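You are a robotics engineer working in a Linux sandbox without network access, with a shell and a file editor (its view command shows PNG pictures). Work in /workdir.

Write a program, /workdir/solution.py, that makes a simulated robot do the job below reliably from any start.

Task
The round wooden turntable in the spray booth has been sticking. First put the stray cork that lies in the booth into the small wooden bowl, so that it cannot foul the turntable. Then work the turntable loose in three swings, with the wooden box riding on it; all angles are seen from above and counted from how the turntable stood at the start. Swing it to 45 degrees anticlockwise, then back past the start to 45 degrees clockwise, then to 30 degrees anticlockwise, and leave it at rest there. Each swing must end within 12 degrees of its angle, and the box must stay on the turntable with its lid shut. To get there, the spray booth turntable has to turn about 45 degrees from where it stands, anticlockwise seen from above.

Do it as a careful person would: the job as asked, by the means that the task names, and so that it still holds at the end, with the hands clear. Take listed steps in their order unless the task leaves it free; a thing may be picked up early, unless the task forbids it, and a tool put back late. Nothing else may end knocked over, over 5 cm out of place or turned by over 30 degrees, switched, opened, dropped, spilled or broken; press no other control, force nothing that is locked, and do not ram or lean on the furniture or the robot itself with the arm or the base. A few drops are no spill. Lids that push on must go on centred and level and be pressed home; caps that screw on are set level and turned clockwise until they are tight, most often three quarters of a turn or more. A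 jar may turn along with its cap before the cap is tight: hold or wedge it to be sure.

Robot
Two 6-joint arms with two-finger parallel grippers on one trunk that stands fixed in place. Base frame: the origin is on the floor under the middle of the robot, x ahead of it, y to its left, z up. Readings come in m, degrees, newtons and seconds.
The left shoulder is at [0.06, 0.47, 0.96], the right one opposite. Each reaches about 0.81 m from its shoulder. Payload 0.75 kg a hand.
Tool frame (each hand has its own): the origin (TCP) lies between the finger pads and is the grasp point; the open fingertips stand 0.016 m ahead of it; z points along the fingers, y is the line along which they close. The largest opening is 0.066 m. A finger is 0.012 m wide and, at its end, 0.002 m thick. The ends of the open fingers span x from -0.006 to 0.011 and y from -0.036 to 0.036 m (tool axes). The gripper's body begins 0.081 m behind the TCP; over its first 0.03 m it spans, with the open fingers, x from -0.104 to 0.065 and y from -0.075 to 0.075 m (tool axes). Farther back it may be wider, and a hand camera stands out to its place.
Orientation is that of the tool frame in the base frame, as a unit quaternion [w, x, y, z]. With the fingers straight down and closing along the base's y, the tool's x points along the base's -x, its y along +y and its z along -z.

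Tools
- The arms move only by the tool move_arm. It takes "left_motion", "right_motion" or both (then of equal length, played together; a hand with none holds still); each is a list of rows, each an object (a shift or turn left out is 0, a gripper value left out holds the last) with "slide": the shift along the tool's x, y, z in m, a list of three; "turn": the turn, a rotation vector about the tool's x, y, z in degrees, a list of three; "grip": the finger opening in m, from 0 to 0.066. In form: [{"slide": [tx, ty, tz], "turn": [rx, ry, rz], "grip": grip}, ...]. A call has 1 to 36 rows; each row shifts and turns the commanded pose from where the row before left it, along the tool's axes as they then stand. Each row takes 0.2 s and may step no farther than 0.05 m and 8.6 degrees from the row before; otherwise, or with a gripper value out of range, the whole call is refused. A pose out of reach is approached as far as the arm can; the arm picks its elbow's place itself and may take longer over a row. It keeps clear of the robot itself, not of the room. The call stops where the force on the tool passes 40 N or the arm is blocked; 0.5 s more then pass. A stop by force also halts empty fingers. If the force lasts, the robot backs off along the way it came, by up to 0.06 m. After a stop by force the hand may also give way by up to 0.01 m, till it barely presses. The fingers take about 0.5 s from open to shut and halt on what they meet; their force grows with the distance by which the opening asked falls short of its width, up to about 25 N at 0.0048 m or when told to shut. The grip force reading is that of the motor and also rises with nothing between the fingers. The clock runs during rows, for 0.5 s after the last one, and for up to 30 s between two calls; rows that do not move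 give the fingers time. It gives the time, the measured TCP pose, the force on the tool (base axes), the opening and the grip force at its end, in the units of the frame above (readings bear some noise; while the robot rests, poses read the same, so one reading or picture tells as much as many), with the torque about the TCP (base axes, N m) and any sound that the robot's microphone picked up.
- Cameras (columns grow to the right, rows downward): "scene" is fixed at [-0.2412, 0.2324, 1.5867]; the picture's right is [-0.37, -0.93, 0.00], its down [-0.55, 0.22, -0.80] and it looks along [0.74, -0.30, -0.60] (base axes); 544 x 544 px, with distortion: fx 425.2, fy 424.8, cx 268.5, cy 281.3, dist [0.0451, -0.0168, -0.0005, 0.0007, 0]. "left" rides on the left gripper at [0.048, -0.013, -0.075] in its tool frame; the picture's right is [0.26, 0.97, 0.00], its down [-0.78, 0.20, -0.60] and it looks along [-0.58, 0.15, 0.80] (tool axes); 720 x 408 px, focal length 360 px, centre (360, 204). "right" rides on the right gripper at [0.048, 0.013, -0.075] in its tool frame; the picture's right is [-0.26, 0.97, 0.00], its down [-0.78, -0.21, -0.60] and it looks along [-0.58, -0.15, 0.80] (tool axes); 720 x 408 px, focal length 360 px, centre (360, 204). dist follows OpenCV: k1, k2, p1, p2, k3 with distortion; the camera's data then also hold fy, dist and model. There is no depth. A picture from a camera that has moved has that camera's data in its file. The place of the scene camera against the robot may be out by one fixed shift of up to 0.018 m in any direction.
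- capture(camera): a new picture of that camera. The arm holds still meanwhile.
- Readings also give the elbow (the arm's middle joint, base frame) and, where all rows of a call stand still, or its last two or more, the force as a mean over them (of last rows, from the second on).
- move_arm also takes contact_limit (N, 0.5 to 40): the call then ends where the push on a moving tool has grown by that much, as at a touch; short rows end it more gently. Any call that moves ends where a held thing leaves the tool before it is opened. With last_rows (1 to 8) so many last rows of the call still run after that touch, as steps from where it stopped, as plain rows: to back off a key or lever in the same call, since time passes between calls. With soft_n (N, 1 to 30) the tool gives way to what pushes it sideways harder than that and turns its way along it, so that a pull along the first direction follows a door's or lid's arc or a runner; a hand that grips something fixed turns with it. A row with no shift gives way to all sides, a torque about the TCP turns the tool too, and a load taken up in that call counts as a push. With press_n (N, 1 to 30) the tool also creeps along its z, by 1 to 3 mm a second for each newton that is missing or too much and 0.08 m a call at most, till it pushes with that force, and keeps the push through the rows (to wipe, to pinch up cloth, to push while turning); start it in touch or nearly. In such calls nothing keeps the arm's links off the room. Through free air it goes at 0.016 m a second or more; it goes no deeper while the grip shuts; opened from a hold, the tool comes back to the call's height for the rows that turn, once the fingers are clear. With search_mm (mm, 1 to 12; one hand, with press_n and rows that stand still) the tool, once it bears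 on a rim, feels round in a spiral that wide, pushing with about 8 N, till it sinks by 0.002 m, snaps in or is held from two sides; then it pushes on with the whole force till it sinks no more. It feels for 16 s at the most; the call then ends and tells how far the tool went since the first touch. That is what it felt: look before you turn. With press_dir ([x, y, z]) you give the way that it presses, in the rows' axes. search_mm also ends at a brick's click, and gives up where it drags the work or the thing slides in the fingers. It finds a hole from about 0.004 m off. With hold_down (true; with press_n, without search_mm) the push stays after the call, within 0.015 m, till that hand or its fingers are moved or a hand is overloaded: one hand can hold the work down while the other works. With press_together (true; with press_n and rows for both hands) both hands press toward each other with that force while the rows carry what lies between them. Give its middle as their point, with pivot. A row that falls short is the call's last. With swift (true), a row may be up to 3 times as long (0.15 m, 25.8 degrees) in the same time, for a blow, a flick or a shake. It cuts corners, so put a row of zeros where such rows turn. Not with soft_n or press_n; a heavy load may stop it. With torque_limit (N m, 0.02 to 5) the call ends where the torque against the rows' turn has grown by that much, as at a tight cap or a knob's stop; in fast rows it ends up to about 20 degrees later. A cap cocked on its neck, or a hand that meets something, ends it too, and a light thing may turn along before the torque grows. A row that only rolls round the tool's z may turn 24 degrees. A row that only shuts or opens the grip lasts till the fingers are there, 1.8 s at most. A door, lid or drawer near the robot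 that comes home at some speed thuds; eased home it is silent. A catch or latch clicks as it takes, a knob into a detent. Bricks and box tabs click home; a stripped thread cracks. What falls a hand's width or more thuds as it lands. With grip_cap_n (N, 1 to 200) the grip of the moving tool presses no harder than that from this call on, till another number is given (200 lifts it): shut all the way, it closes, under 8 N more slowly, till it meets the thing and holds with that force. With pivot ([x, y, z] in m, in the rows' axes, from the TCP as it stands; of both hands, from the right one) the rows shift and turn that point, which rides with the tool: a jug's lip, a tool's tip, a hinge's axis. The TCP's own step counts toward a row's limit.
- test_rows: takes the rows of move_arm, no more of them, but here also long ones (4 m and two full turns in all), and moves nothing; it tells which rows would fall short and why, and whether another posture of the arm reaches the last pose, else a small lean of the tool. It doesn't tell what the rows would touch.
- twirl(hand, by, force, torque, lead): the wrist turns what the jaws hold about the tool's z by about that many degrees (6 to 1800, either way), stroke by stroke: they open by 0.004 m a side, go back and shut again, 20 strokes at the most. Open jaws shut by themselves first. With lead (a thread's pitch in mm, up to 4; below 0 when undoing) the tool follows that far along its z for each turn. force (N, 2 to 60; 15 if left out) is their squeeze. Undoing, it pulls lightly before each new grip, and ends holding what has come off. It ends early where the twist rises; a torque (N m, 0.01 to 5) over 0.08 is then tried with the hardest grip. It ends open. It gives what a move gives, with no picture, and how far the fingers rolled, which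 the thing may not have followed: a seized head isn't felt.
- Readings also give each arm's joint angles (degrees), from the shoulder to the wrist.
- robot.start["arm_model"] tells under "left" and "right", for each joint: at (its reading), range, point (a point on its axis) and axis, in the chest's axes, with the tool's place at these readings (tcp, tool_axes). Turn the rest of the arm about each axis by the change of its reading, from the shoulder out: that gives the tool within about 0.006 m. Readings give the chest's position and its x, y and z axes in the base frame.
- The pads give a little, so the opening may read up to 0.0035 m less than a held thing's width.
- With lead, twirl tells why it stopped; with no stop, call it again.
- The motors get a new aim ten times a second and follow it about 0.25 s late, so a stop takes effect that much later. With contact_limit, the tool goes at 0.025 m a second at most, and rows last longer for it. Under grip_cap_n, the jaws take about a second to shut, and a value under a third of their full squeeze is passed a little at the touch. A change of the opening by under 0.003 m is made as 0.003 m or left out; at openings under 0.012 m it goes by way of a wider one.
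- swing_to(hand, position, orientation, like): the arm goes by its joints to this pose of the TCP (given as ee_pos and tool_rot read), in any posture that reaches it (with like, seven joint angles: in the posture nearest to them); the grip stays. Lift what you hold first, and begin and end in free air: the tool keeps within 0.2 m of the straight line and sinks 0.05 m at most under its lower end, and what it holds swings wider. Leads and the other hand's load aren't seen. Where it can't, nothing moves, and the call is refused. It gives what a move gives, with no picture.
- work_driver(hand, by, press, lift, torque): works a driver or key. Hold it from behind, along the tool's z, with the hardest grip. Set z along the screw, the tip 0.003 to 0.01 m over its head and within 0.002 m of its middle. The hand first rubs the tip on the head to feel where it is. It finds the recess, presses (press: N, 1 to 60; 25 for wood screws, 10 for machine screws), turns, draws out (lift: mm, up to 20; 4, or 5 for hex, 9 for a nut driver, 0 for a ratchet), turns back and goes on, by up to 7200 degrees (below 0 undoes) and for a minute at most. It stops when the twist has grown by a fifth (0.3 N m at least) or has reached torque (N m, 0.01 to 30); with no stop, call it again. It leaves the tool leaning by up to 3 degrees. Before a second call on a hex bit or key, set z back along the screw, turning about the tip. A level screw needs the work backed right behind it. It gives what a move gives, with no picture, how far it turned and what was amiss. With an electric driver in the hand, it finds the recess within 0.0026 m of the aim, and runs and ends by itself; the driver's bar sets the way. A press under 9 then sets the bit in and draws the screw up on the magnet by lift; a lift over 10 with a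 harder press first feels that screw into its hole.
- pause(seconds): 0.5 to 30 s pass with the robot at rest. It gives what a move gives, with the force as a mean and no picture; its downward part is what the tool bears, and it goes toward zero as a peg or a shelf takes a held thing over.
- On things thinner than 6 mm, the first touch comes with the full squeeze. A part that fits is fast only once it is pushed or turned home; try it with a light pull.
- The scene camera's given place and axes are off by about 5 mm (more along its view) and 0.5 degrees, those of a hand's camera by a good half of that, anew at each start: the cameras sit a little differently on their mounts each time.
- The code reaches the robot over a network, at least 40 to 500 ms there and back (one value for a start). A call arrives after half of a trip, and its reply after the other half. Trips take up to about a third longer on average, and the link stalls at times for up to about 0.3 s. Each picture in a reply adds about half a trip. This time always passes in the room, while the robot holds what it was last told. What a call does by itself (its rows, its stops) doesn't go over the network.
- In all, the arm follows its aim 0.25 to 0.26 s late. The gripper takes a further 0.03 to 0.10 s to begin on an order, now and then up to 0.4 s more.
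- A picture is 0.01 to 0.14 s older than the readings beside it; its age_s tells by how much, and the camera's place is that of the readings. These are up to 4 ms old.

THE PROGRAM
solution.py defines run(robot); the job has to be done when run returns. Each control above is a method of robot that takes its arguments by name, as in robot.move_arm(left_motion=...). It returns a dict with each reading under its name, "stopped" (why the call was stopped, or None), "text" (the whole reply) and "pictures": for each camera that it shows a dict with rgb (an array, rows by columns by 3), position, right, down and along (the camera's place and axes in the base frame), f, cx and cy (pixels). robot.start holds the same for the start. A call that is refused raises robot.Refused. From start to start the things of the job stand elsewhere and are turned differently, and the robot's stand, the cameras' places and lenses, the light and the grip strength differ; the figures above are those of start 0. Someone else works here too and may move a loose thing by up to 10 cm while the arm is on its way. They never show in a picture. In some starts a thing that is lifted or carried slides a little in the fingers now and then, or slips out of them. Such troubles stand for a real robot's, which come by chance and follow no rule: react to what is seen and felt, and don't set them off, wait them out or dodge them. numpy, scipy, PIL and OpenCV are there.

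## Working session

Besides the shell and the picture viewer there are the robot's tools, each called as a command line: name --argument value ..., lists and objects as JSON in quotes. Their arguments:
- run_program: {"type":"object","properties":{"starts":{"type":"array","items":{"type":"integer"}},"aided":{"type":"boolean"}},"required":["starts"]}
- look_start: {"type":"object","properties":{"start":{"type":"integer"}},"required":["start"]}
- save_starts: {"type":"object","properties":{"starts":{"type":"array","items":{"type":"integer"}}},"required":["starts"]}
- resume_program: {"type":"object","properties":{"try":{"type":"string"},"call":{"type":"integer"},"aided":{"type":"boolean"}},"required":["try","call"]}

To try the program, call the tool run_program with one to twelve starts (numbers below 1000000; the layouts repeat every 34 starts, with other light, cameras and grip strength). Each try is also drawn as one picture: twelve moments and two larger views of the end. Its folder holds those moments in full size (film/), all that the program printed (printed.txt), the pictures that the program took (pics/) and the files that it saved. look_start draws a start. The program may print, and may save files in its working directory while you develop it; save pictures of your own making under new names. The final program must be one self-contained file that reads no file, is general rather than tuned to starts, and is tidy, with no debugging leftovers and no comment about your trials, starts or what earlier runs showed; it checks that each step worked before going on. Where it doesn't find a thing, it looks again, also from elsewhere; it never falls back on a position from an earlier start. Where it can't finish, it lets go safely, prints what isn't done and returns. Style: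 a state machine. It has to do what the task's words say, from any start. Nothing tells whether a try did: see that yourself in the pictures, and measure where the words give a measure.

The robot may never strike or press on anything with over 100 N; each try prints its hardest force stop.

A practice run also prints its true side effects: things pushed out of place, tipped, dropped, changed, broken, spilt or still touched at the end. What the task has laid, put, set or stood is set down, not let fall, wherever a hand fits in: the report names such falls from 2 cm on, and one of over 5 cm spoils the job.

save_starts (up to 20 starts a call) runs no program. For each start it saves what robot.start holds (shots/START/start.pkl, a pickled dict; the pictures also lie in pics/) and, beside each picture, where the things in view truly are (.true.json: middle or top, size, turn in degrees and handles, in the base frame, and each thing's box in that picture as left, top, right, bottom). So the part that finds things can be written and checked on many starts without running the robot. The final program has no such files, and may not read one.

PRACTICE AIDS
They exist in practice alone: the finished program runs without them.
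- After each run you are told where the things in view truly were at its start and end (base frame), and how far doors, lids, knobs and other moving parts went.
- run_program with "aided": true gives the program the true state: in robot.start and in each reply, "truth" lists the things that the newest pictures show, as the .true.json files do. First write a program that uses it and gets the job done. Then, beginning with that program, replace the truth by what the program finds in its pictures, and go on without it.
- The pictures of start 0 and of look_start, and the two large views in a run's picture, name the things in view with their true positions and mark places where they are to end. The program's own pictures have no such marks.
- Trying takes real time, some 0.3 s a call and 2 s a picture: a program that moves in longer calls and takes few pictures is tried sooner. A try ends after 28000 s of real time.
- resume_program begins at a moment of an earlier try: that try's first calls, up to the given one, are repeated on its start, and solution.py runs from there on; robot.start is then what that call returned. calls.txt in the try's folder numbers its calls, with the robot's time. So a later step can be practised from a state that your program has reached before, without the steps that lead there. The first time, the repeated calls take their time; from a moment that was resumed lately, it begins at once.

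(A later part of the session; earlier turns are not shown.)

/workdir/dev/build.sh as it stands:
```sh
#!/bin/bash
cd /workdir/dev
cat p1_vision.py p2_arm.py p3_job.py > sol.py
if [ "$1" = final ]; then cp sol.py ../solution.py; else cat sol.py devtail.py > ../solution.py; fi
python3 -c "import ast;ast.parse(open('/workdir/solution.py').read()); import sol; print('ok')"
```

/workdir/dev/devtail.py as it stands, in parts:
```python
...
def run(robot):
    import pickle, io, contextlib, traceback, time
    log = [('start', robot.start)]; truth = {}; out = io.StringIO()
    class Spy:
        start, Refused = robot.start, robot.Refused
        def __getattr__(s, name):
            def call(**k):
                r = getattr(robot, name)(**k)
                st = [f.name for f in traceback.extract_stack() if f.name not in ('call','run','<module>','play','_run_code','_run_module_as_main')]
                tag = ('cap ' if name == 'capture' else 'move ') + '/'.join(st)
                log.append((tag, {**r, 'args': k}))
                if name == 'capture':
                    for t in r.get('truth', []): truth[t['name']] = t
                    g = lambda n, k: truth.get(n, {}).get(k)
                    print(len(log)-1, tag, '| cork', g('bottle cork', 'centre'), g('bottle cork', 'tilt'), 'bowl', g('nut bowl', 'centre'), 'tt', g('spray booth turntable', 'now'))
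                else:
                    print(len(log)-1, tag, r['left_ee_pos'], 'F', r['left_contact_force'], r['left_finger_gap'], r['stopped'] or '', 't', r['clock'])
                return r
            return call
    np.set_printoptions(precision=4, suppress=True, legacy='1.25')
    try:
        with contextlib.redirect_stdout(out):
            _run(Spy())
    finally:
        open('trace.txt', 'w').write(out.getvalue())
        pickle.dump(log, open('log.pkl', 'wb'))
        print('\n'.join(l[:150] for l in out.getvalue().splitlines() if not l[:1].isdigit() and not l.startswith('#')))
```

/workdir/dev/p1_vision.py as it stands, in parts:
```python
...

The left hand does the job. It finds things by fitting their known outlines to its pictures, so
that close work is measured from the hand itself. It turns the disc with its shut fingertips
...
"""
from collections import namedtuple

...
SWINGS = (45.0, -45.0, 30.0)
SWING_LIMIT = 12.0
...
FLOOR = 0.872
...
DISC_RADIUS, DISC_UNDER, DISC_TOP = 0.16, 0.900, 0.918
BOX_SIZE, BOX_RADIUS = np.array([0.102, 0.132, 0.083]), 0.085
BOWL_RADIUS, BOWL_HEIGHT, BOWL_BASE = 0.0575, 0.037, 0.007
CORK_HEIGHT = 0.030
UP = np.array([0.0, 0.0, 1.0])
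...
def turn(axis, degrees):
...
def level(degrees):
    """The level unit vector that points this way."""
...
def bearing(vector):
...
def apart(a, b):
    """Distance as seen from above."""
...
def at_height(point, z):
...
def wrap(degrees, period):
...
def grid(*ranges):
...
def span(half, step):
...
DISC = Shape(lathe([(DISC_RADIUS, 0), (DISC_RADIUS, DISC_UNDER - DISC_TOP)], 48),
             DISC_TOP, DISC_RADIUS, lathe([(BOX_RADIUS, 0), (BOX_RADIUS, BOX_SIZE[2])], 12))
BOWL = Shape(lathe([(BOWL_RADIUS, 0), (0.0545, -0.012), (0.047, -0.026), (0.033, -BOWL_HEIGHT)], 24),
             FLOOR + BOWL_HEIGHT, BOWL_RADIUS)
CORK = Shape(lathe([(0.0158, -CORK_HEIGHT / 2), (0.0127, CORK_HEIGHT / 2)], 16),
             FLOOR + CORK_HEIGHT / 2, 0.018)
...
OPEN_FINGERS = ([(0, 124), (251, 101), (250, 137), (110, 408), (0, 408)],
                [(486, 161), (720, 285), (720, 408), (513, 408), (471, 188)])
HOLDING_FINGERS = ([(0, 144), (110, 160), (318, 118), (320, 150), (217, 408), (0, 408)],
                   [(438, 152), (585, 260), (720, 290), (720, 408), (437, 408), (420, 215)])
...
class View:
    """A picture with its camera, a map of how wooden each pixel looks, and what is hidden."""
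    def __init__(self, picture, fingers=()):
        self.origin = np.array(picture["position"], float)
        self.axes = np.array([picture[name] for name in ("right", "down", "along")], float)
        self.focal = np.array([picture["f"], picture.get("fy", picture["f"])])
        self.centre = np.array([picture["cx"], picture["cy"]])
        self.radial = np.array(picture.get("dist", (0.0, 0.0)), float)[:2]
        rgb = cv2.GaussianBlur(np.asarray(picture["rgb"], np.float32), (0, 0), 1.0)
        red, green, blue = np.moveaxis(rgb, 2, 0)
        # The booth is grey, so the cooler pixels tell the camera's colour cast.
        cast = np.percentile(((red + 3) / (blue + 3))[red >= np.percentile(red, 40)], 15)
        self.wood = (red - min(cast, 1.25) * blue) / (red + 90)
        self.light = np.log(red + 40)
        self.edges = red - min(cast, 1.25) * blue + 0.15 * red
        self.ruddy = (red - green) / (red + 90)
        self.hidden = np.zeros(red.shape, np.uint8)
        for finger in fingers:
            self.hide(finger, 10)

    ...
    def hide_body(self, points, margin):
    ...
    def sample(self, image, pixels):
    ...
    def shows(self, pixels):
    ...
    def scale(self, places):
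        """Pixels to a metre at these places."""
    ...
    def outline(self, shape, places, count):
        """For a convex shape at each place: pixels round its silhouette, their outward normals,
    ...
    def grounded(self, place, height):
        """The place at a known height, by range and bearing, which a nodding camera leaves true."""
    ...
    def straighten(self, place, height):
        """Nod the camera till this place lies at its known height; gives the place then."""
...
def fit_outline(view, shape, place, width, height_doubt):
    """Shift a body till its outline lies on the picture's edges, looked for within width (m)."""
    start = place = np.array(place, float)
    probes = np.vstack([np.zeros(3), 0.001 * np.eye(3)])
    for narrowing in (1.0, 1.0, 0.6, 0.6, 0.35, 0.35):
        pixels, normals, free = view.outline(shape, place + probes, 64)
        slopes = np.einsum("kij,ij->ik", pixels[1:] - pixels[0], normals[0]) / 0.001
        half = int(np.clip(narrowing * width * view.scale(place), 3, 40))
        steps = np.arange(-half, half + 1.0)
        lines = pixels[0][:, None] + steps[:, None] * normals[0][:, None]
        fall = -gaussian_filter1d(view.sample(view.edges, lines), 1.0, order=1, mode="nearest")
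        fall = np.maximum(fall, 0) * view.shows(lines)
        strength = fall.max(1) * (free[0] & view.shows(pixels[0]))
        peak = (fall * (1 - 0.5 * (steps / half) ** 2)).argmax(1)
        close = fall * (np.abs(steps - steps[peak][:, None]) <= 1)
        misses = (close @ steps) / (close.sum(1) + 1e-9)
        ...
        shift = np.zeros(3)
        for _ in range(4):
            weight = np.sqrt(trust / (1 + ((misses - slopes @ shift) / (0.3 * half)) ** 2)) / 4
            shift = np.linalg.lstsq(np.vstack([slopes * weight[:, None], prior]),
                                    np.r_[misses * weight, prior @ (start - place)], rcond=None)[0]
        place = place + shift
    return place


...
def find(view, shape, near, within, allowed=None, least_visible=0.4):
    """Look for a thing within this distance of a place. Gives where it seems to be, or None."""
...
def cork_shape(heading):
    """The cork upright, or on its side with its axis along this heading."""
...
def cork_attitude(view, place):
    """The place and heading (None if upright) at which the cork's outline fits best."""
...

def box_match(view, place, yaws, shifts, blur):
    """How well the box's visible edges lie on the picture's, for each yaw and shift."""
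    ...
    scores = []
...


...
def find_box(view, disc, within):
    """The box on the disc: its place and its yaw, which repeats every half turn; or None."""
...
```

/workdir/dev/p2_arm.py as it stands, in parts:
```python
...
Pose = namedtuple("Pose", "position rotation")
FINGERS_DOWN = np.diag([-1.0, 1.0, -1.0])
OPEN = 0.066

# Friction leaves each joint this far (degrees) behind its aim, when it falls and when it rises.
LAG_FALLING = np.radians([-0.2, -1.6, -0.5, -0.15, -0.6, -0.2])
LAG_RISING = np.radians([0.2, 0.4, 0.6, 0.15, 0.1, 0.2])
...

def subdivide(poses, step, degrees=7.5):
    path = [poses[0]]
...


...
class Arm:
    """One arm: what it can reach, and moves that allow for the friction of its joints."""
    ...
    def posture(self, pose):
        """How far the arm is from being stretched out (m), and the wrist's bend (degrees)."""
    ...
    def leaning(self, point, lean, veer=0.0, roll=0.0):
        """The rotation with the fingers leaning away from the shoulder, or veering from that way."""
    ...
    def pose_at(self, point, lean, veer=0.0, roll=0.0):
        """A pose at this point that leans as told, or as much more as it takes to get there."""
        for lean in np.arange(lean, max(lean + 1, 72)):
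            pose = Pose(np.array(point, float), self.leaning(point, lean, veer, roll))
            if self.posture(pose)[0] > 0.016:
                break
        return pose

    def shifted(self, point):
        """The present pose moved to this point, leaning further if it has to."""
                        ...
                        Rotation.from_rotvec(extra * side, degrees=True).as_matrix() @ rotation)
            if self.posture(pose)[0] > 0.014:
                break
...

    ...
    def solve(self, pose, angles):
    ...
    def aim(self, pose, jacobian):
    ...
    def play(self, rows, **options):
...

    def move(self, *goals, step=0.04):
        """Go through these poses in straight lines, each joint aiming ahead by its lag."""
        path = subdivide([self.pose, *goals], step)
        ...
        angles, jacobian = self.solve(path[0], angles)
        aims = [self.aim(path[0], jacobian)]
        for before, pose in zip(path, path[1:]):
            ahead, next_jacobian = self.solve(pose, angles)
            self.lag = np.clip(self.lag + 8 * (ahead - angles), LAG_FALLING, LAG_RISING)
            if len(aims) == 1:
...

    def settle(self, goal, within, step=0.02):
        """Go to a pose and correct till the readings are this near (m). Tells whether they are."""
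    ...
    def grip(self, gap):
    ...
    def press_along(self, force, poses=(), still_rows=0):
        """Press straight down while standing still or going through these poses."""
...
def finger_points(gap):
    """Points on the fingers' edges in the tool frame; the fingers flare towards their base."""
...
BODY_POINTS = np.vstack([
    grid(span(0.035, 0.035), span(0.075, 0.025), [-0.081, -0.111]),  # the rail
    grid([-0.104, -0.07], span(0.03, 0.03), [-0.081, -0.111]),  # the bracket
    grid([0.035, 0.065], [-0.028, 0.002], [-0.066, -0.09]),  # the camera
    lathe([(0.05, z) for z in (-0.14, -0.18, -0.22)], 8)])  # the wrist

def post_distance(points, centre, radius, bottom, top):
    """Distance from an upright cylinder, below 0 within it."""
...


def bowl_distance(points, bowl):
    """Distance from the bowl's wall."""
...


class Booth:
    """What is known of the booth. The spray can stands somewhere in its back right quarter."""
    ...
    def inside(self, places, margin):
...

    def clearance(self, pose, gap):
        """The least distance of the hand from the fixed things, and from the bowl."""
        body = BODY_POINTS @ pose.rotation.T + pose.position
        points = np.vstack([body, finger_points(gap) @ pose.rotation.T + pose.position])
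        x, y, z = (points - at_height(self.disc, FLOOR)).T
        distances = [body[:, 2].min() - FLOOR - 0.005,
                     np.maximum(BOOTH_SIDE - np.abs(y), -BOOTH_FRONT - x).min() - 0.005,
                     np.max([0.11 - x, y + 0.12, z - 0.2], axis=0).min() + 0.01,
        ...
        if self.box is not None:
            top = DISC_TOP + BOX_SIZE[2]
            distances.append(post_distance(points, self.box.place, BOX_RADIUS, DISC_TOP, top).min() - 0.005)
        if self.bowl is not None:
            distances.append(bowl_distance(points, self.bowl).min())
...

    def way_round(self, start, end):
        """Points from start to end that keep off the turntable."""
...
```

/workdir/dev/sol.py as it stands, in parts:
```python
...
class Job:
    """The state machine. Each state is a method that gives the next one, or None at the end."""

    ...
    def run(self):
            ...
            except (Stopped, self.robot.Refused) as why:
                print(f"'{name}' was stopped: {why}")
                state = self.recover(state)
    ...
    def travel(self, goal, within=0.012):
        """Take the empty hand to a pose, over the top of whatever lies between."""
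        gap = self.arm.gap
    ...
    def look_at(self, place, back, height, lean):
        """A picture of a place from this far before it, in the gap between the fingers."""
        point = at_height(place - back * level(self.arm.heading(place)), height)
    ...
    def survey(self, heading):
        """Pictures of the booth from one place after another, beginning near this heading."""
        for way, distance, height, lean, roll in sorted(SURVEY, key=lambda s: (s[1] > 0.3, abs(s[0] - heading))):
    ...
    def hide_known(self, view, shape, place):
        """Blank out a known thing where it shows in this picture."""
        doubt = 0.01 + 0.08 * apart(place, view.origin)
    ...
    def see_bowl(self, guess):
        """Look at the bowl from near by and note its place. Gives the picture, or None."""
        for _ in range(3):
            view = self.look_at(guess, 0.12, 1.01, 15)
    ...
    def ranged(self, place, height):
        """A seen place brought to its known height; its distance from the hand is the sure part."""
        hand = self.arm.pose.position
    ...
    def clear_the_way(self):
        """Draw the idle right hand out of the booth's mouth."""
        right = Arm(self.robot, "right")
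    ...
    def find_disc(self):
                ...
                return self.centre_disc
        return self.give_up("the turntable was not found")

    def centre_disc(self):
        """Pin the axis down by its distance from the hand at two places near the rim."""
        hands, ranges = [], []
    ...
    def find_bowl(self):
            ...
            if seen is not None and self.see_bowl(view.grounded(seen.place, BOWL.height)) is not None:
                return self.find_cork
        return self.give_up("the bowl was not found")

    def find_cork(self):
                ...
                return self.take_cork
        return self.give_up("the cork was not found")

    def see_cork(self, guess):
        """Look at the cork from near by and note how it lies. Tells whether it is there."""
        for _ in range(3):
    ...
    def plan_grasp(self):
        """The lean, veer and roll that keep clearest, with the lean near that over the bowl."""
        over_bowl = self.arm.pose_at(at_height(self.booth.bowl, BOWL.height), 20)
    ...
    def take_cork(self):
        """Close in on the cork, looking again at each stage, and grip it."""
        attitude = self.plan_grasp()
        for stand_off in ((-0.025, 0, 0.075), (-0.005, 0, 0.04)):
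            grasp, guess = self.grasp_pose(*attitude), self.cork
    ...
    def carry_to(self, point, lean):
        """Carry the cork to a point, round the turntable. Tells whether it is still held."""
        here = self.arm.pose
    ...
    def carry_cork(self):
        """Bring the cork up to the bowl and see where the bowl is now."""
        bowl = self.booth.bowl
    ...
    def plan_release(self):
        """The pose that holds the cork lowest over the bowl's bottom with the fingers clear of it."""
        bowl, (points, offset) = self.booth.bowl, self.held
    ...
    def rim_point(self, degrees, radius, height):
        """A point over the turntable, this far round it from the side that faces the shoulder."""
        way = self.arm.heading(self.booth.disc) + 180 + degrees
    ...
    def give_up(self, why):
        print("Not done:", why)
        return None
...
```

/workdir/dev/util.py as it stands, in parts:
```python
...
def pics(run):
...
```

View /workdir/pics/a.png

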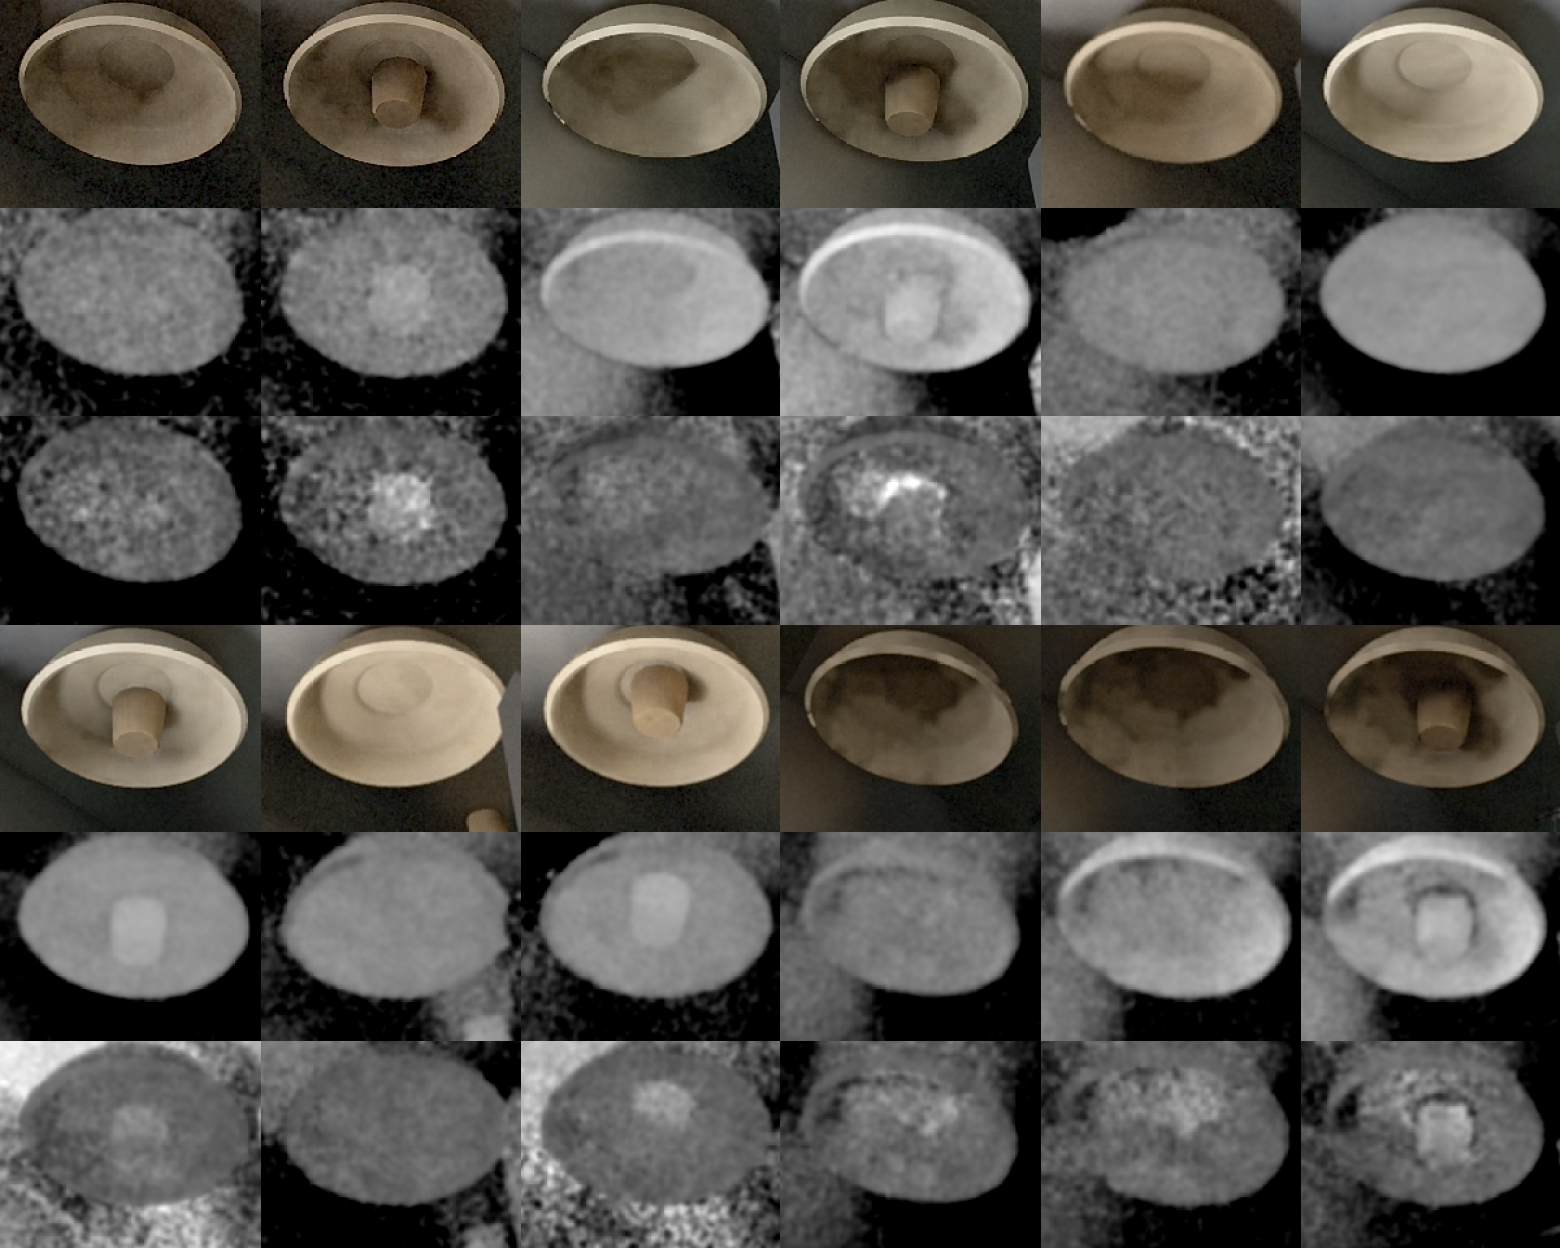

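```bash
cd /workdir/dev; python3 - <<'E'
s=open('p1_vision.py').read()
s=s.replace("        self.ruddy = (red - green) / (red + 90)\n","        self.hue = cv2.GaussianBlur((red - green) / (np.maximum(red - blue, 0) + 5), (0, 0), 1.5)\n")
s=s.replace('''def box_match(''','''def cork_match_in_bowl(view, bowl):
    """How clearly something of the cork's shape and redder hue shows within the bowl (0 to 1)."""
    shifts = grid(span(0.028, 0.002), span(0.028, 0.002), [0.0])
    middle = bowl + (BOWL_BASE + CORK_HEIGHT / 2 - BOWL_HEIGHT) * UP
    pixels, normals, _ = view.outline(CORK, middle + shifts[apart(shifts, 0) < 0.028], 32)
    offset = normals * 0.004 * view.scale(middle)
    within, without = view.sample(view.hue, pixels - offset), view.sample(view.hue, pixels + offset)
    return np.percentile(np.clip((within - without) / 0.06, 0, 1), 30, axis=1).max()


def box_match(''')
open('p1_vision.py','w').write(s)
E
./build.sh; cat > c1.py <<'E'
import sys,glob,os; from util import *; from sol import *
for run in sorted(glob.glob('/workdir/runs/*/log.pkl')):
  run=run.split('/')[-2]
  if run<sys.argv[1]: continue
  for t,c,p,T,last in pics(run):
    if 'see_bowl' not in t or 'nut bowl' not in T: continue
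    v=View(p,OPEN_FINGERS); b=np.array(T['nut bowl']['centre'])
    s=find(v,BOWL,b,0.06,least_visible=0.35)
    if s: print(run,'IN ' if apart(T['bottle cork']['centre'],b)<0.05 else 'out',round(cork_match_in_bowl(v,s.place),2),T['bottle cork']['tilt'])
E
python3 c1.py 007
```

```text
ok
007_start0 out 0.19 0
007_start0 IN  0.68 0
007_start2 out 0.24 0
007_start2 IN  0.87 0
008_start11 out 0.1 0
008_start14 out 0.08 0
008_start14 IN  1.0 0
008_start19 out 0.09 0
008_start19 IN  0.73 0
008_start5 out 0.13 0
008_start5 out 0.17 0
008_start5 IN  0.75 0
```

```bash
cd /workdir/dev; cp p3_job.py p3_job.v1; cp p2_arm.py p2_arm.v1; python3 - <<'E'
s=open('p2_arm.py').read()
def rep(a,b):
    global s
    assert s.count(a)==1,(a,s.count(a))
    s=s.replace(a,b)
rep('''        for lean in np.arange(lean, max(lean + 1, 72)):
            pose = Pose(np.array(point, float), self.leaning(point, lean, veer, roll))
            if self.posture(pose)[0] > 0.016:
                break
        return pose
''','''        for lean in np.arange(lean, max(lean + 1, 72)):
            pose = Pose(np.array(point, float), self.leaning(point, lean, veer, roll))
            if self.posture(pose)[0] > (EASY_SPARE if lean < 50 else LEAST_SPARE):
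                break
        return pose
''')
rep('''            if self.posture(pose)[0] > 0.014:''','''            if self.posture(pose)[0] > LEAST_SPARE:''')
rep('''OPEN = 0.066
''','''OPEN = 0.066
# A nearly stretched arm reads its friction as a great force, so this much reach (m) is kept spare.
EASY_SPARE, LEAST_SPARE = 0.03, 0.018
''')
rep('''    def move(self, *goals, step=0.04):
        """Go through these poses in straight lines, each joint aiming ahead by its lag."""''',
'''    def move(self, *goals, step=0.04, share=1.0):
        """Go through these poses in straight lines, each joint aiming ahead by its lag.
        A joint that turns back is given this share of the change in its lag."""''')
rep('''        aims = [self.aim(path[0], jacobian)]
''','''        aims = [self.aim(path[0], jacobian)]
        least, most = (self.lag + share * (end - self.lag) for end in (LAG_FALLING, LAG_RISING))
''')
rep('''8 * (ahead - angles), LAG_FALLING, LAG_RISING)''','''8 * (ahead - angles), least, most)''')
rep('''        for _ in range(4):
            if np.linalg.norm(self.pose.position - goal.position) < within:
                return True
            self.move(goal, step=step)
''','''        for _ in range(4):
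            miss = np.linalg.norm(self.pose.position - goal.position)
            if miss < within:
                return True
            self.move(goal, step=step, share=1.0 if miss > 0.02 else 0.6)
''')
rep('''    def clearance(self, pose, gap):
        """The least distance of the hand from the fixed things, and from the bowl."""
        body = BODY_POINTS @ pose.rotation.T + pose.position
        points = np.vstack([body, finger_points(gap) @ pose.rotation.T + pose.position])
        x, y, z = (points - at_height(self.disc, FLOOR)).T
        distances = [body[:, 2].min() - FLOOR - 0.005,
                     np.maximum(''','''    def clearance(self, pose, gap):
        """The least distance of the hand from the walls and from what stands on the floor."""
        points = hand_points(pose, gap)
        x, y, z = (points - at_height(self.disc, FLOOR)).T
        distances = [np.maximum(''')
rep('''            top = DISC_TOP + BOX_SIZE[2]
            distances.append(post_distance(points, self.box.place, BOX_RADIUS, DISC_TOP, top).min() - 0.005)
''','''            distances.append(box_distance(points, self.box.place).min())
''')
rep('''def post_distance(''','''def hand_points(pose, gap):
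    return np.vstack([BODY_POINTS, finger_points(gap)]) @ pose.rotation.T + pose.position


def floor_clearance(pose, gap):
    """The hand's height over the floor; its body's place is less sure than its fingertips'."""
    heights = hand_points(pose, gap)[:, 2] - FLOOR
    return min(heights[:len(BODY_POINTS)].min() - 0.006, heights.min())


def post_distance(''')
rep('''def bowl_distance(''','''def box_distance(points, box):
    return post_distance(points, box, BOX_RADIUS, DISC_TOP, DISC_TOP + BOX_SIZE[2]) - 0.005


def bowl_distance(''')
open('p2_arm.py','w').write(s)
E
cat > p3_job.py <<'E'


# ---------------------------------------------------------------- the job

SAFE_HEIGHT = 1.055  # the fingertips pass over the box
CARRY_HEIGHT = BOWL.height + 0.014  # of the held cork's lowest point
RELEASE_OPENING = 0.009  # more would put the flared fingers on the bowl's rim
PRESS_RADIUS, PRESS_LEAN, PRESS_FORCE = 0.132, 25, 8
TOUCH_HEIGHT = DISC_TOP + 0.019  # of the TCP, with the shut fingertips on the disc
# The gap between the fingers lies to the left of the way that the hand points.
LOOK_ROLL = -11
# Places to survey from: heading and distance from the shoulder, height, lean, roll.
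SURVEY = [(-20, 0.29, 1.17, 0, 0), (-40, 0.29, 1.17, 0, 0), (-56, 0.29, 1.15, 0, 0), (0, 0.28, 1.15, 0, 5),
          (-30, 0.42, 1.17, 5, 0), (-38, 0.42, 1.13, 5, -22), (-8, 0.42, 1.15, 5, 15)]

# The held cork's points and middle in the tool frame, and the pose in which it was taken.
Hold = namedtuple("Hold", "points middle taken")


class Job:
    """The state machine. Each state is a method that gives the next one, or None at the end."""

    VISITS = 8  # to one state, within one step of the job

    def __init__(self, robot):
        self.robot, self.arm, self.booth = robot, Arm(robot, "left"), Booth()
        self.visits = Counter()
        self.cork = None  # where it was last seen
        self.cork_heading = None  # the way of its axis, when it lies on its side
        self.hold = None
        self.released = False  # whether it was last let go within the bowl
        self.cork_done = False
        self.angle = 0.0  # of the turntable, when it was last measured
        self.arc = 0.0  # how far the fingertips have gone round on it since
        self.swings_left = list(SWINGS)
        self.faults = []

    def run(self):
        state = self.clear_the_way
        while state is not None:
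            name = state.__name__
            self.visits[name] += 1
            try:
                state = state() if self.visits[name] <= self.VISITS else self.give_up(f"'{name}' kept failing")
            except (Stopped, self.robot.Refused) as why:
                print(f"'{name}' was stopped: {why}")
                state = self.after_stop(state)

    # ---- travelling and looking

    def holding(self):
        return self.hold is not None and 0.018 < self.arm.gap < 0.045

    def look(self):
        picture = self.robot.capture(camera="left")["pictures"]["left"]
        return View(picture, HOLDING_FINGERS if self.holding() else OPEN_FINGERS)

    def open_hand(self):
        if self.arm.gap < OPEN - 0.003:
            self.arm.grip(OPEN)

    def rise(self):
        """Lift the hand straight out from among the things, then on till it is above them."""
        here = self.arm.pose
        if here.position[2] < SAFE_HEIGHT - 0.025:
            clear = self.arm.shifted(at_height(here.position, max(here.position[2], BOWL.height + 0.05)))
            above = at_height(here.position, SAFE_HEIGHT + 0.005)
            above -= 0.6 * max(apart(above, self.arm.shoulder) - 0.6, 0) * level(self.arm.heading(above))
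            self.arm.move(clear, self.arm.shifted(above), step=0.03)

    def travel(self, goal, within=0.012):
        """Take the empty hand to a pose, over the top of whatever lies between."""
        here = self.arm.pose
        direct = self.booth.box is not None and min(
            self.booth.clearance(pose, self.arm.gap) for pose in subdivide([here, goal], 0.02)) > 0.03
        if not direct or (apart(here.position, goal.position) > 0.06 and here.position[2] < 0.97):
            self.rise()
            if goal.position[2] < SAFE_HEIGHT:
                self.arm.move(self.arm.pose_at(at_height(goal.position, SAFE_HEIGHT), lean_of(goal)))
        self.arm.move(goal, step=0.03)
        self.arm.settle(goal, within)

    def look_at(self, place, back, height, lean):
        """A picture of a place from this far before it, in the gap between the fingers."""
        point = at_height(place - back * level(self.arm.heading(place)), height)
        pose = self.arm.pose_at(point, lean, veer=LOOK_ROLL)
        while self.booth.clearance(pose, OPEN) < 0.025 and point[2] < SAFE_HEIGHT + 0.03:
            point = point + 0.015 * UP
            pose = self.arm.pose_at(point, lean, veer=LOOK_ROLL)
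        self.travel(pose, 0.02)
        self.open_hand()
        return self.look()

    def survey(self, heading):
        """Pictures of the booth from one place after another, beginning near this heading."""
        for way, distance, height, lean, roll in sorted(SURVEY, key=lambda s: (s[1] > 0.3, abs(s[0] - heading))):
            point = at_height(self.arm.shoulder + distance * level(way), height)
            self.travel(self.arm.pose_at(point, lean, roll=LOOK_ROLL + roll), 0.03)
            self.open_hand()
            yield self.look()
        yield View(self.robot.capture(camera="scene")["pictures"]["scene"])

    def hide_known(self, view, shape, place):
        """Blank out a known thing where it shows in this picture."""
        doubt = 0.01 + 0.08 * apart(place, view.origin)
        seen = find(view, shape, place, doubt, least_visible=0.2)
        points = shape.points if shape.load is None else np.vstack([shape.points, shape.load])
        view.hide_body(points + (seen.place if seen else place), 3)

    def find_on_floor(self, view, shape, near, within, least_visible):
        margin = shape.radius - 0.03

        def allowed(places):
            return self.booth.inside(places, margin) & (apart(places, self.booth.disc) > DISC_RADIUS + margin)

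        self.hide_known(view, DISC, self.booth.disc)
        if shape is not BOWL:
            self.hide_known(view, BOWL, self.booth.bowl)
        return find(view, shape, near, within, allowed, least_visible)

    def ranged(self, place, height):
        """A seen place brought to its known height; its distance from the hand is the sure part."""
        hand = self.arm.pose.position
        reach = np.sqrt(max(np.sum((place - hand) ** 2) - (height - hand[2]) ** 2, 1e-6))
        return at_height(hand + reach * level(bearing(place - hand)), height)

    def see_bowl(self, guess, back=0.12, height=1.01):
        """Look at the bowl from near by and note its place.
        Tells whether the cork shows in it; gives None if the bowl is not there."""
        for _ in range(3):
            view = self.look_at(guess, back, height, 15)
            seen = self.find_on_floor(view, BOWL, guess, 0.12, 0.35)
            if seen is None:
                return None
            place = self.ranged(seen.place, BOWL.height)
            moved, guess = apart(place, guess), place
            if moved < 0.03 and seen.visible > 0.6:
                break
        self.booth.bowl = guess
        return bool(cork_match_in_bowl(view, seen.place) > 0.45)

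    def see_cork(self, guess):
        """Look at the cork from near by and note how it lies. Tells whether it is there."""
        for _ in range(3):
            view = self.look_at(guess, 0.09, 0.99, 15)
            if not self.note_cork(view, guess):
                return False
            moved, guess = apart(self.cork, guess), self.cork
            if moved < 0.03:
                break
        return True

    def note_cork(self, view, near):
        seen = self.find_on_floor(view, CORK, near, 0.11, 0.5)
        if seen is not None:
            self.cork, self.cork_heading = cork_attitude(view, seen.place)
        return seen is not None

    def see_box(self):
        """The box's place and yaw, from the same spot each time if it shows from there; or None."""
        for back, height in ((0.30, 1.19), (0.26, 1.15), (0.34, 1.17)):
            view = self.look_at(self.booth.disc, back, height, 5)
            seen = find(view, DISC, self.booth.disc, 0.06, least_visible=0.3)
            if seen is None:
                continue
            place = view.straighten(seen.place, DISC_TOP)
            box = find_box(view, place, 0.021)
            if box is None or box.match < 0.65:
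                box = find_box(view, place, 0.105)
            if box is not None:
                return box._replace(place=box.place - place + self.booth.disc)
        return None

    # ---- states: getting ready

    def clear_the_way(self):
        """Draw the idle right hand out of the booth's mouth."""
        right = Arm(self.robot, "right")
        right.play([{}])
        here = right.pose.position
        if here[1] > -0.28:
            back, aside = np.array([0.17, here[1] - 0.03, 1.15]), np.array([0.17, -0.3, 1.15])
            right.move(right.pose_at(back, 0, roll=-30), right.pose_at(aside, 0))
        return self.find_disc

    def find_disc(self):
        for view in self.survey(-20):
            seen = find(view, DISC, self.arm.shoulder + 0.63 * level(-18), 0.25, least_visible=0.35)
            if seen is not None:
                self.booth.disc = view.grounded(seen.place, DISC_TOP)
                return self.centre_disc
        return self.give_up("the turntable was not found")

    def centre_disc(self):
        """Pin the axis down by its distance from the hand at two places near the rim."""
        hands, places = [], []
        for side in (-35, 35):
            self.travel(self.arm.pose_at(self.rim_point(side, 0.2, SAFE_HEIGHT), 10, roll=LOOK_ROLL + side))
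            self.open_hand()
            seen = find(self.look(), DISC, self.booth.disc, 0.07, least_visible=0.2)
            if seen is None:
                return self.find_disc
            hands.append(self.arm.pose.position)
            places.append(self.ranged(seen.place, DISC_TOP))
        centre = np.mean(places, axis=0)
        ways = np.array([level(bearing(centre - hand)) for hand in hands])
        misses = [apart(place, hand) - apart(centre, hand) for place, hand in zip(places, hands)]
        self.booth.disc = centre + np.linalg.solve(ways.T @ ways + 0.15 * np.eye(3), ways.T @ misses)
        return self.note_box

    def note_box(self):
        """See where the box stands, and the yaw from which its turn is counted."""
        self.booth.box = self.see_box()
        if self.booth.box is None:
            return self.find_disc
        return self.swing if self.cork_done else self.find_bowl

    # ---- states: the cork

    def find_bowl(self):
        self.booth.bowl = None
        for view in self.survey(-42):
            seen = self.find_on_floor(view, BOWL, self.booth.disc, 0.5, 0.5)
            filled = None if seen is None else self.see_bowl(view.grounded(seen.place, BOWL.height))
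            if filled is not None:
                return self.cork_is_in if filled and self.cork is not None else self.find_cork
        return self.give_up("the bowl was not found")

    def find_cork(self):
        for view in self.survey(-38 if self.cork is None else self.arm.heading(self.cork)):
            seen = self.find_on_floor(view, CORK, self.booth.disc, 0.5, 0.55)
            if seen is not None and self.see_cork(at_height(seen.place, CORK.height)):
                return self.take_cork
        if self.released:
            print("The cork does not show clearly in the bowl, but it was let go there and lies nowhere else.")
            return self.cork_is_in
        return self.find_bowl if self.visits["find_cork"] < 4 else self.give_up("the cork was not found")

    def grasp_pose(self, lean, veer, roll):
        """The pose that has the cork's upper half between the fingertips."""
        rotation = self.arm.leaning(self.cork, lean, veer, roll)
        height = np.clip(self.cork[2], CORK.height - 0.003, CORK.height + 0.005)
        above = 0.003 if self.cork_heading is None else 0.001
        return Pose(at_height(self.cork, height + above) - 0.008 * rotation[:, 2], rotation)

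    def plan_grasp(self):
        """The lean, veer and roll that keep clearest, with the lean near that over the bowl."""
        wanted = min(lean_of(self.arm.pose_at(self.booth.bowl, 20)), 38)

        def cost(attitude):
            lean, veer, roll = attitude
            pose = self.grasp_pose(*attitude)
            spare, bend = self.arm.posture(pose)
            room = min(self.booth.clearance(Pose(pose.position - d * pose.rotation[:, 2], pose.rotation), OPEN)
                       for d in (0, 0.025, 0.05))
            askew = 0
            if self.cork_heading is not None:
                askew = abs(wrap(bearing(pose.rotation[:, 1]) - self.cork_heading, 90))
            return (3000 * max(0.018 - room, 0) + 8000 * max(0.006 - floor_clearance(pose, OPEN), 0)
                    + 8000 * max(LEAST_SPARE - spare, 0) + 300 * max(EASY_SPARE - spare, 0) + 2 * max(25 - bend, 0)
                    + 0.3 * abs(lean - wanted) + 0.2 * abs(veer) + 0.2 * abs(roll) + 0.5 * askew)

        return min(grid(np.arange(6, 61, 4), span(15, 15), span(60, 15)), key=cost)

    def take_cork(self):
        """Close in on the cork, looking again at each stage, and grip it."""
        self.released = False
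        attitude, heading = self.plan_grasp(), self.cork_heading
        if self.arm.posture(self.grasp_pose(*attitude))[0] < 0.003:
            return self.give_up("the cork lies out of reach")
        for stand_off in ((-0.025, 0, 0.075), (-0.005, 0, 0.04)):
            grasp, guess = self.grasp_pose(*attitude), self.cork
            stage = Pose(grasp.position - grasp.rotation @ stand_off, grasp.rotation)
            if apart(self.arm.pose.position, stage.position) > 0.1:
                self.travel(stage)
            self.arm.settle(stage, 0.006)
            if not self.note_cork(self.look(), guess) or apart(self.cork, guess) > 0.025:
                return self.refind_cork
        if not self.arm.settle(self.grasp_pose(*attitude), 0.004, step=0.012):
            return self.refind_cork
        self.arm.grip(0)
        pose = self.arm.pose
        self.hold = Hold(cork_shape(self.cork_heading).points @ pose.rotation,
                         pose.rotation.T @ (self.cork - pose.position) * (1, 0, 1), pose)
        if not self.holding():
            self.hold = None
            self.open_hand()
            return self.refind_cork
        return self.carry_cork

    def refind_cork(self):
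        """The cork is not where it was: look about there first."""
        return self.take_cork if self.see_cork(self.cork) else self.find_cork

    def cork_bottom(self, rotation):
        """How far the held cork reaches down from the TCP."""
        return -((self.hold.points + self.hold.middle) @ rotation.T)[:, 2].min()

    def carrying_pose(self, point, lean):
        pose = self.arm.pose_at(at_height(point, CARRY_HEIGHT + 0.025), lean)
        return Pose(at_height(point, CARRY_HEIGHT + self.cork_bottom(pose.rotation)), pose.rotation)

    def carry_to(self, point, lean):
        """Carry the cork to a point, round the turntable. Tells whether it is still held."""
        here = self.arm.pose
        lifted = at_height(here.position, CARRY_HEIGHT + self.cork_bottom(here.rotation))
        self.arm.settle(self.arm.shifted(lifted), 0.007)
        if self.holding():
            poses = [self.carrying_pose(p, lean) for p in self.booth.way_round(lifted, point)]
            self.arm.move(*poses, step=0.025)
            self.arm.settle(poses[-1], 0.01)
        return self.holding()

    def see_bowl_holding(self):
        """Note how the cork now sits in the fingers, and see the bowl past it.
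        Gives how far the bowl is from where it was thought to be, or None."""
        view, pose = self.look(), self.arm.pose
        shape = CORK._replace(points=self.hold.points @ pose.rotation.T)
        place = pose.position + pose.rotation @ self.hold.middle
        fitted = fit_outline(view, shape, place, 0.006, 0.01)
        if np.linalg.norm(fitted - place) < 0.012:
            place = fitted
            self.hold = self.hold._replace(middle=pose.rotation.T @ (place - pose.position))
        view.hide_body(shape.points + place, 10)
        seen = self.find_on_floor(view, BOWL, self.booth.bowl, 0.12, 0.2)
        if seen is None:
            return None
        moved = apart(seen.place, self.booth.bowl)
        self.booth.bowl = at_height(seen.place, np.clip(seen.place[2], BOWL.height - 0.004, BOWL.height + 0.006))
        return moved

    def carry_cork(self):
        """Bring the cork up to the bowl and see where the bowl is now."""
        way = self.arm.heading(self.booth.bowl)
        for back in (0.07, 0.04, 0.12):
            if not self.carry_to(self.booth.bowl - back * level(way), lean_of(self.hold.taken)):
                return self.lost_cork
            moved = self.see_bowl_holding()
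            if moved is not None:
                return self.set_down_cork if moved < 0.025 else self.carry_cork
        self.put_back_cork()
        return self.find_bowl

    def plan_release(self):
        """The pose that holds the cork lowest over the bowl's bottom with the fingers clear of it."""
        bowl, gap = self.booth.bowl, self.arm.gap + RELEASE_OPENING
        fingers, options = finger_points(gap), []
        for lean, ahead in grid(np.arange(15, 71, 2.5), span(0.012, 0.004)):
            rotation = self.arm.leaning(bowl, lean)
            spot = bowl + ahead * level(self.arm.heading(bowl)) - rotation @ self.hold.middle
            lowest = bowl[2] - BOWL_HEIGHT + BOWL_BASE + self.cork_bottom(rotation)
            for drop in np.arange(0.002, 0.03, 0.002):
                pose = Pose(at_height(spot, lowest + drop), rotation)
                if bowl_distance(fingers @ rotation.T + pose.position, bowl).min() > 0.004:
                    break
            room = min(self.booth.clearance(pose, self.arm.gap), floor_clearance(pose, gap))
            cost = (1000 * drop + 300 * abs(ahead) + 0.3 * abs(lean - lean_of(self.hold.taken))
                    + 2000 * max(LEAST_SPARE - self.arm.posture(pose)[0], 0) + 5000 * max(0.004 - room, 0))
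            options.append((cost, pose))
        return min(options, key=lambda option: option[0])[1]

    def set_down_cork(self):
        """Lower the cork into the bowl, let go and lift the fingers straight out."""
        release = self.plan_release()
        if self.arm.posture(release)[0] < 0.003:
            return self.give_up("the bowl stands out of reach")
        self.arm.settle(self.carrying_pose(release.position, lean_of(release)), 0.007)
        if not self.holding():
            return self.lost_cork
        moved = self.see_bowl_holding()
        if moved is not None and moved > 0.025:
            return self.carry_cork
        release = self.plan_release()
        self.arm.settle(Pose(release.position + 0.014 * UP, release.rotation), 0.005, step=0.012)
        arrived = self.arm.settle(release, 0.005, step=0.008)
        if not self.holding():
            return self.lost_cork
        if not arrived:
            return self.carry_cork
        self.let_go()
        self.cork, self.released = self.booth.bowl, True
        return self.check_cork

    def let_go(self):
        self.arm.grip(self.arm.gap + RELEASE_OPENING)
        self.hold = None
        self.arm.move(self.arm.shifted(self.arm.pose.position + 0.04 * UP), step=0.012)

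    def put_back_cork(self):
        """Set the cork down where it was taken from."""
        taken = self.hold.taken
        if self.carry_to(taken.position, lean_of(taken)):
            self.arm.settle(taken, 0.005, step=0.012)
        self.let_go()

    def lost_cork(self):
        print("The cork has left the fingers; looking for it.")
        self.hold, self.cork = None, self.arm.pose.position
        self.rise()
        self.open_hand()
        return self.check_cork

    def check_cork(self):
        """See whether the cork lies in the bowl, from a second place if need be."""
        for back, height in ((0.12, 1.01), (0.08, 1.0)):
            filled = self.see_bowl(self.booth.bowl, back, height)
            if filled is None:
                return self.find_bowl
            if filled:
                return self.cork_is_in
        return self.find_cork

    def cork_is_in(self):
        self.cork_done = True
        self.visits.clear()
        return self.note_box

    # ---- states: the turntable

    def rim_point(self, degrees, radius, height):
        """A point over the turntable, this far round it from the side that faces the shoulder."""
        way = self.arm.heading(self.booth.disc) + 180 + degrees
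        return at_height(self.booth.disc + radius * level(way), height)

    def pressing_pose(self, degrees, height):
        return self.arm.pose_at(self.rim_point(degrees, PRESS_RADIUS, height), PRESS_LEAN)

    def rim_angle(self):
        """How far round the turntable the hand is."""
        return wrap(bearing(self.arm.pose.position - self.booth.disc) - self.arm.heading(self.booth.disc) - 180, 360)

    def box_after(self, degrees):
        """The box's place once the disc has turned this far."""
        return self.booth.disc + turn("z", degrees) @ (self.booth.box.place - self.booth.disc)

    def plan_stroke(self, wanted):
        """Where round the disc to begin a stroke: about its near side, and clear of the box."""
        def cost(middle):
            room = min(box_distance(hand_points(self.pressing_pose(middle + (part - 0.5) * wanted, TOUCH_HEIGHT), 0),
                                    self.box_after(part * wanted)).min() for part in (0, 0.5, 1))
            return abs(middle) + 5000 * max(0.005 - room, 0)

        return min(span(45, 15), key=cost) - wanted / 2

    def drag_to(self, degrees):
        """Take the disc along with the pressing fingertips, till they are this far round."""
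        start, height = self.rim_angle(), self.arm.pose.position[2]
        angles = np.linspace(start, degrees, int(abs(degrees - start) / 5) + 2)[1:]
        try:
            self.arm.press_along(PRESS_FORCE, [self.pressing_pose(angle, height) for angle in angles])
        finally:
            self.arc += self.rim_angle() - start

    def swing(self):
        """Press the shut fingertips on the disc and take it round towards the next angle."""
        wanted = float(np.clip(self.swings_left[0] - self.angle, -100, 100))
        self.arm.grip(0)
        self.travel(self.pressing_pose(self.plan_stroke(wanted), TOUCH_HEIGHT + 0.018), 0.006)
        self.arm.press_along(PRESS_FORCE, still_rows=12)
        if abs(self.arm.pose.position[2] - TOUCH_HEIGHT) > 0.01:
            print("The fingertips did not land on the disc; looking at it again.")
            return self.centre_disc
        end = self.rim_angle() + wanted
        if abs(wanted) > 25:
            self.drag_to(end - np.sign(wanted) * 12)
        self.drag_to(end)
        return self.measure_swing

    def measure_swing(self):
        """Tell the disc's angle from the box's yaw and the fingertips' arc, and judge the swing."""
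        box = self.see_box()
        if box is None:
            return self.give_up("the box no longer shows on the turntable")
        slip = wrap(box.yaw - self.booth.box.yaw - self.arc, 180)
        if apart(box.place, self.box_after(self.arc + slip)) > 0.03:
            slip = 0.0  # the box was moved, so its yaw tells nothing
        elif abs(slip) < 7:
            slip /= 2  # the two agree within their errors
        self.angle += self.arc + slip
        self.arc, self.booth.box = 0.0, box
        goal = self.swings_left[0]
        short = (goal - self.angle) * np.sign(goal)
        if short > 5:
            return self.swing
        print(f"The swing to {goal:.0f} degrees ended at {self.angle:.0f}.")
        if short < -SWING_LIMIT:
            self.faults.append(f"the swing to {goal:.0f} degrees went too far")
            if len(self.swings_left) == 1:
                return self.swing
        self.swings_left.pop(0)
        self.visits.clear()
        return self.swing if self.swings_left else self.finish

    # ---- states: trouble and the end

    def after_stop(self, state):
        """The state to go on with when a move has ended early."""
        if state == self.swing:
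            return self.measure_swing if self.arc else self.swing
        if self.hold is not None:
            return self.carry_cork if self.holding() else self.lost_cork
        if state == self.take_cork:
            return self.refind_cork
        return self.check_cork if state == self.set_down_cork else state

    def give_up(self, why):
        self.faults.append(why)
        self.visits.clear()
        return self.finish

    def finish(self):
        """Let go of the cork if it is held, lift the hand clear and report."""
        for step in (self.put_back_cork, self.rise) if self.holding() else (self.rise,):
            try:
                step()
            except (Stopped, self.robot.Refused) as why:
                self.faults.append(f"the hand could not be brought clear ({why})")
        if not self.cork_done:
            self.faults.append("the cork is not in the bowl")
        self.faults += [f"the swing to {goal:.0f} degrees was not made" for goal in self.swings_left]
        if self.faults:
            print("Not done: " + "; ".join(self.faults) + ".")
        else:
            print("Done: the cork is in the bowl and the turntable has made its three swings.")


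def run(robot):
    Job(robot).run()
E
python3 - <<'E'
s=open('/workdir/dev/p1_vision.py').read()
s=s.replace("from collections import namedtuple","from collections import Counter, namedtuple")
open('/workdir/dev/p1_vision.py','w').write(s)
s=open('/workdir/dev/p2_arm.py').read()
s=s.replace('''def subdivide(''','''def lean_of(pose):
    """How far the fingers lean from straight down (degrees)."""
    return np.degrees(np.arccos(np.clip(-pose.rotation[2, 2], -1, 1)))


def subdivide(''')
open('/workdir/dev/p2_arm.py','w').write(s)
s=open('/workdir/dev/devtail.py').read()
s=s.replace('''    np.set_printoptions''','''    _move = Arm.move
    def move(self, *goals, **k):
        a = self.pose.position
        try: _move(self, *goals, **k)
        finally: print('#   err', (1000*(self.pose.position-goals[-1].position)).round(1), 'of', round(1000*np.linalg.norm(a-goals[-1].position)), 'lean %.0f spare %.3f' % (lean_of(self.pose), self.posture(self.pose)[0]))
    Arm.move = move
    def spy(cls, name, show):
        f = getattr(cls, name)
        def g(self, *a, **k):
            r = f(self, *a, **k); print('#', name, show(self, r)); return r
        g.__name__ = name; setattr(cls, name, g)
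    spy(Job, 'note_cork', lambda s, r: (r, s.cork, s.cork_heading))
    spy(Job, 'plan_grasp', lambda s, r: (r, round(s.booth.clearance(s.grasp_pose(*r), OPEN), 3), round(floor_clearance(s.grasp_pose(*r), OPEN), 3)))
    spy(Job, 'see_bowl', lambda s, r: (r, s.booth.bowl))
    spy(Job, 'see_bowl_holding', lambda s, r: (r, s.booth.bowl, s.hold.middle))
    spy(Job, 'plan_release', lambda s, r: (r.position, round(lean_of(r)), 'drop', round(r.position[2]-s.cork_bottom(r.rotation)-(s.booth.bowl[2]-0.03), 3)))
    spy(Job, 'see_box', lambda s, r: (r, 'arc', s.arc, 'disc', s.booth.disc))
    np.set_printoptions''')
s=s.replace("not in ('call','run',","not in ('call','run','g','move',")
open('/workdir/dev/devtail.py','w').write(s)
E
./build.sh; python3 -m pyflakes sol.py 2>&1 | head
```

```text
ok
python3.13: No module named pyflakes
```

```bash
cd /workdir/dev; cat > ed.py <<'E'
def edit(path,*pairs):
    s=open(path).read()
    for a,b in pairs:
        assert s.count(a)==1,(a,s.count(a))
        s=s.replace(a,b)
    open(path,'w').write(s)
E
python3 - <<'E'
from ed import edit
edit('p3_job.py',
('''        attitude, heading = self.plan_grasp(), self.cork_heading
''','''        attitude = self.plan_grasp()
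'''),
('''if filled and self.cork is not None else''','''if filled and self.visits["find_cork"] else'''),
('''        self.let_go()
        self.cork, self.released = self.booth.bowl, True
''','''        self.cork, self.released = self.booth.bowl, True
        self.let_go()
'''),
('''        """See where the box stands, and the yaw from which its turn is counted."""
        self.booth.box = self.see_box()
        if self.booth.box is None:
            return self.find_disc
''','''        """See where the box stands; the turntable's angle is counted from its first yaw."""
        if not self.update_angle():
            return self.find_disc
'''),
('''    def measure_swing(self):
        """Tell the disc's angle from the box's yaw and the fingertips' arc, and judge the swing."""
        box = self.see_box()
        if box is None:
            return self.give_up("the box no longer shows on the turntable")
        slip = wrap(box.yaw - self.booth.box.yaw - self.arc, 180)
        if apart(box.place, self.box_after(self.arc + slip)) > 0.03:
            slip = 0.0  # the box was moved, so its yaw tells nothing
        elif abs(slip) < 7:
            slip /= 2  # the two agree within their errors
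        self.angle += self.arc + slip
        self.arc, self.booth.box = 0.0, box
        goal''','''    def update_angle(self):
        """Reckon the disc's angle from the box's yaw and the fingertips' arc. Tells if the box shows."""
        box = self.see_box()
        if box is None:
            return False
        slip = wrap(box.yaw - (self.booth.box or box).yaw - self.arc, 180)
        if self.booth.box is not None and apart(box.place, self.box_after(self.arc + slip)) > 0.03:
            slip = 0.0  # the box was moved, so its yaw tells nothing
        elif abs(slip) < 7:
            slip /= 2  # the two agree within their errors
        self.angle += self.arc + slip
        self.arc, self.booth.box = 0.0, box
        return True

    def measure_swing(self):
        """Go on with this swing if it is short, else with the next."""
        if not self.update_angle():
            return self.give_up("the box no longer shows on the turntable")
        goal'''))
E
./build.sh
```

```text
ok
```

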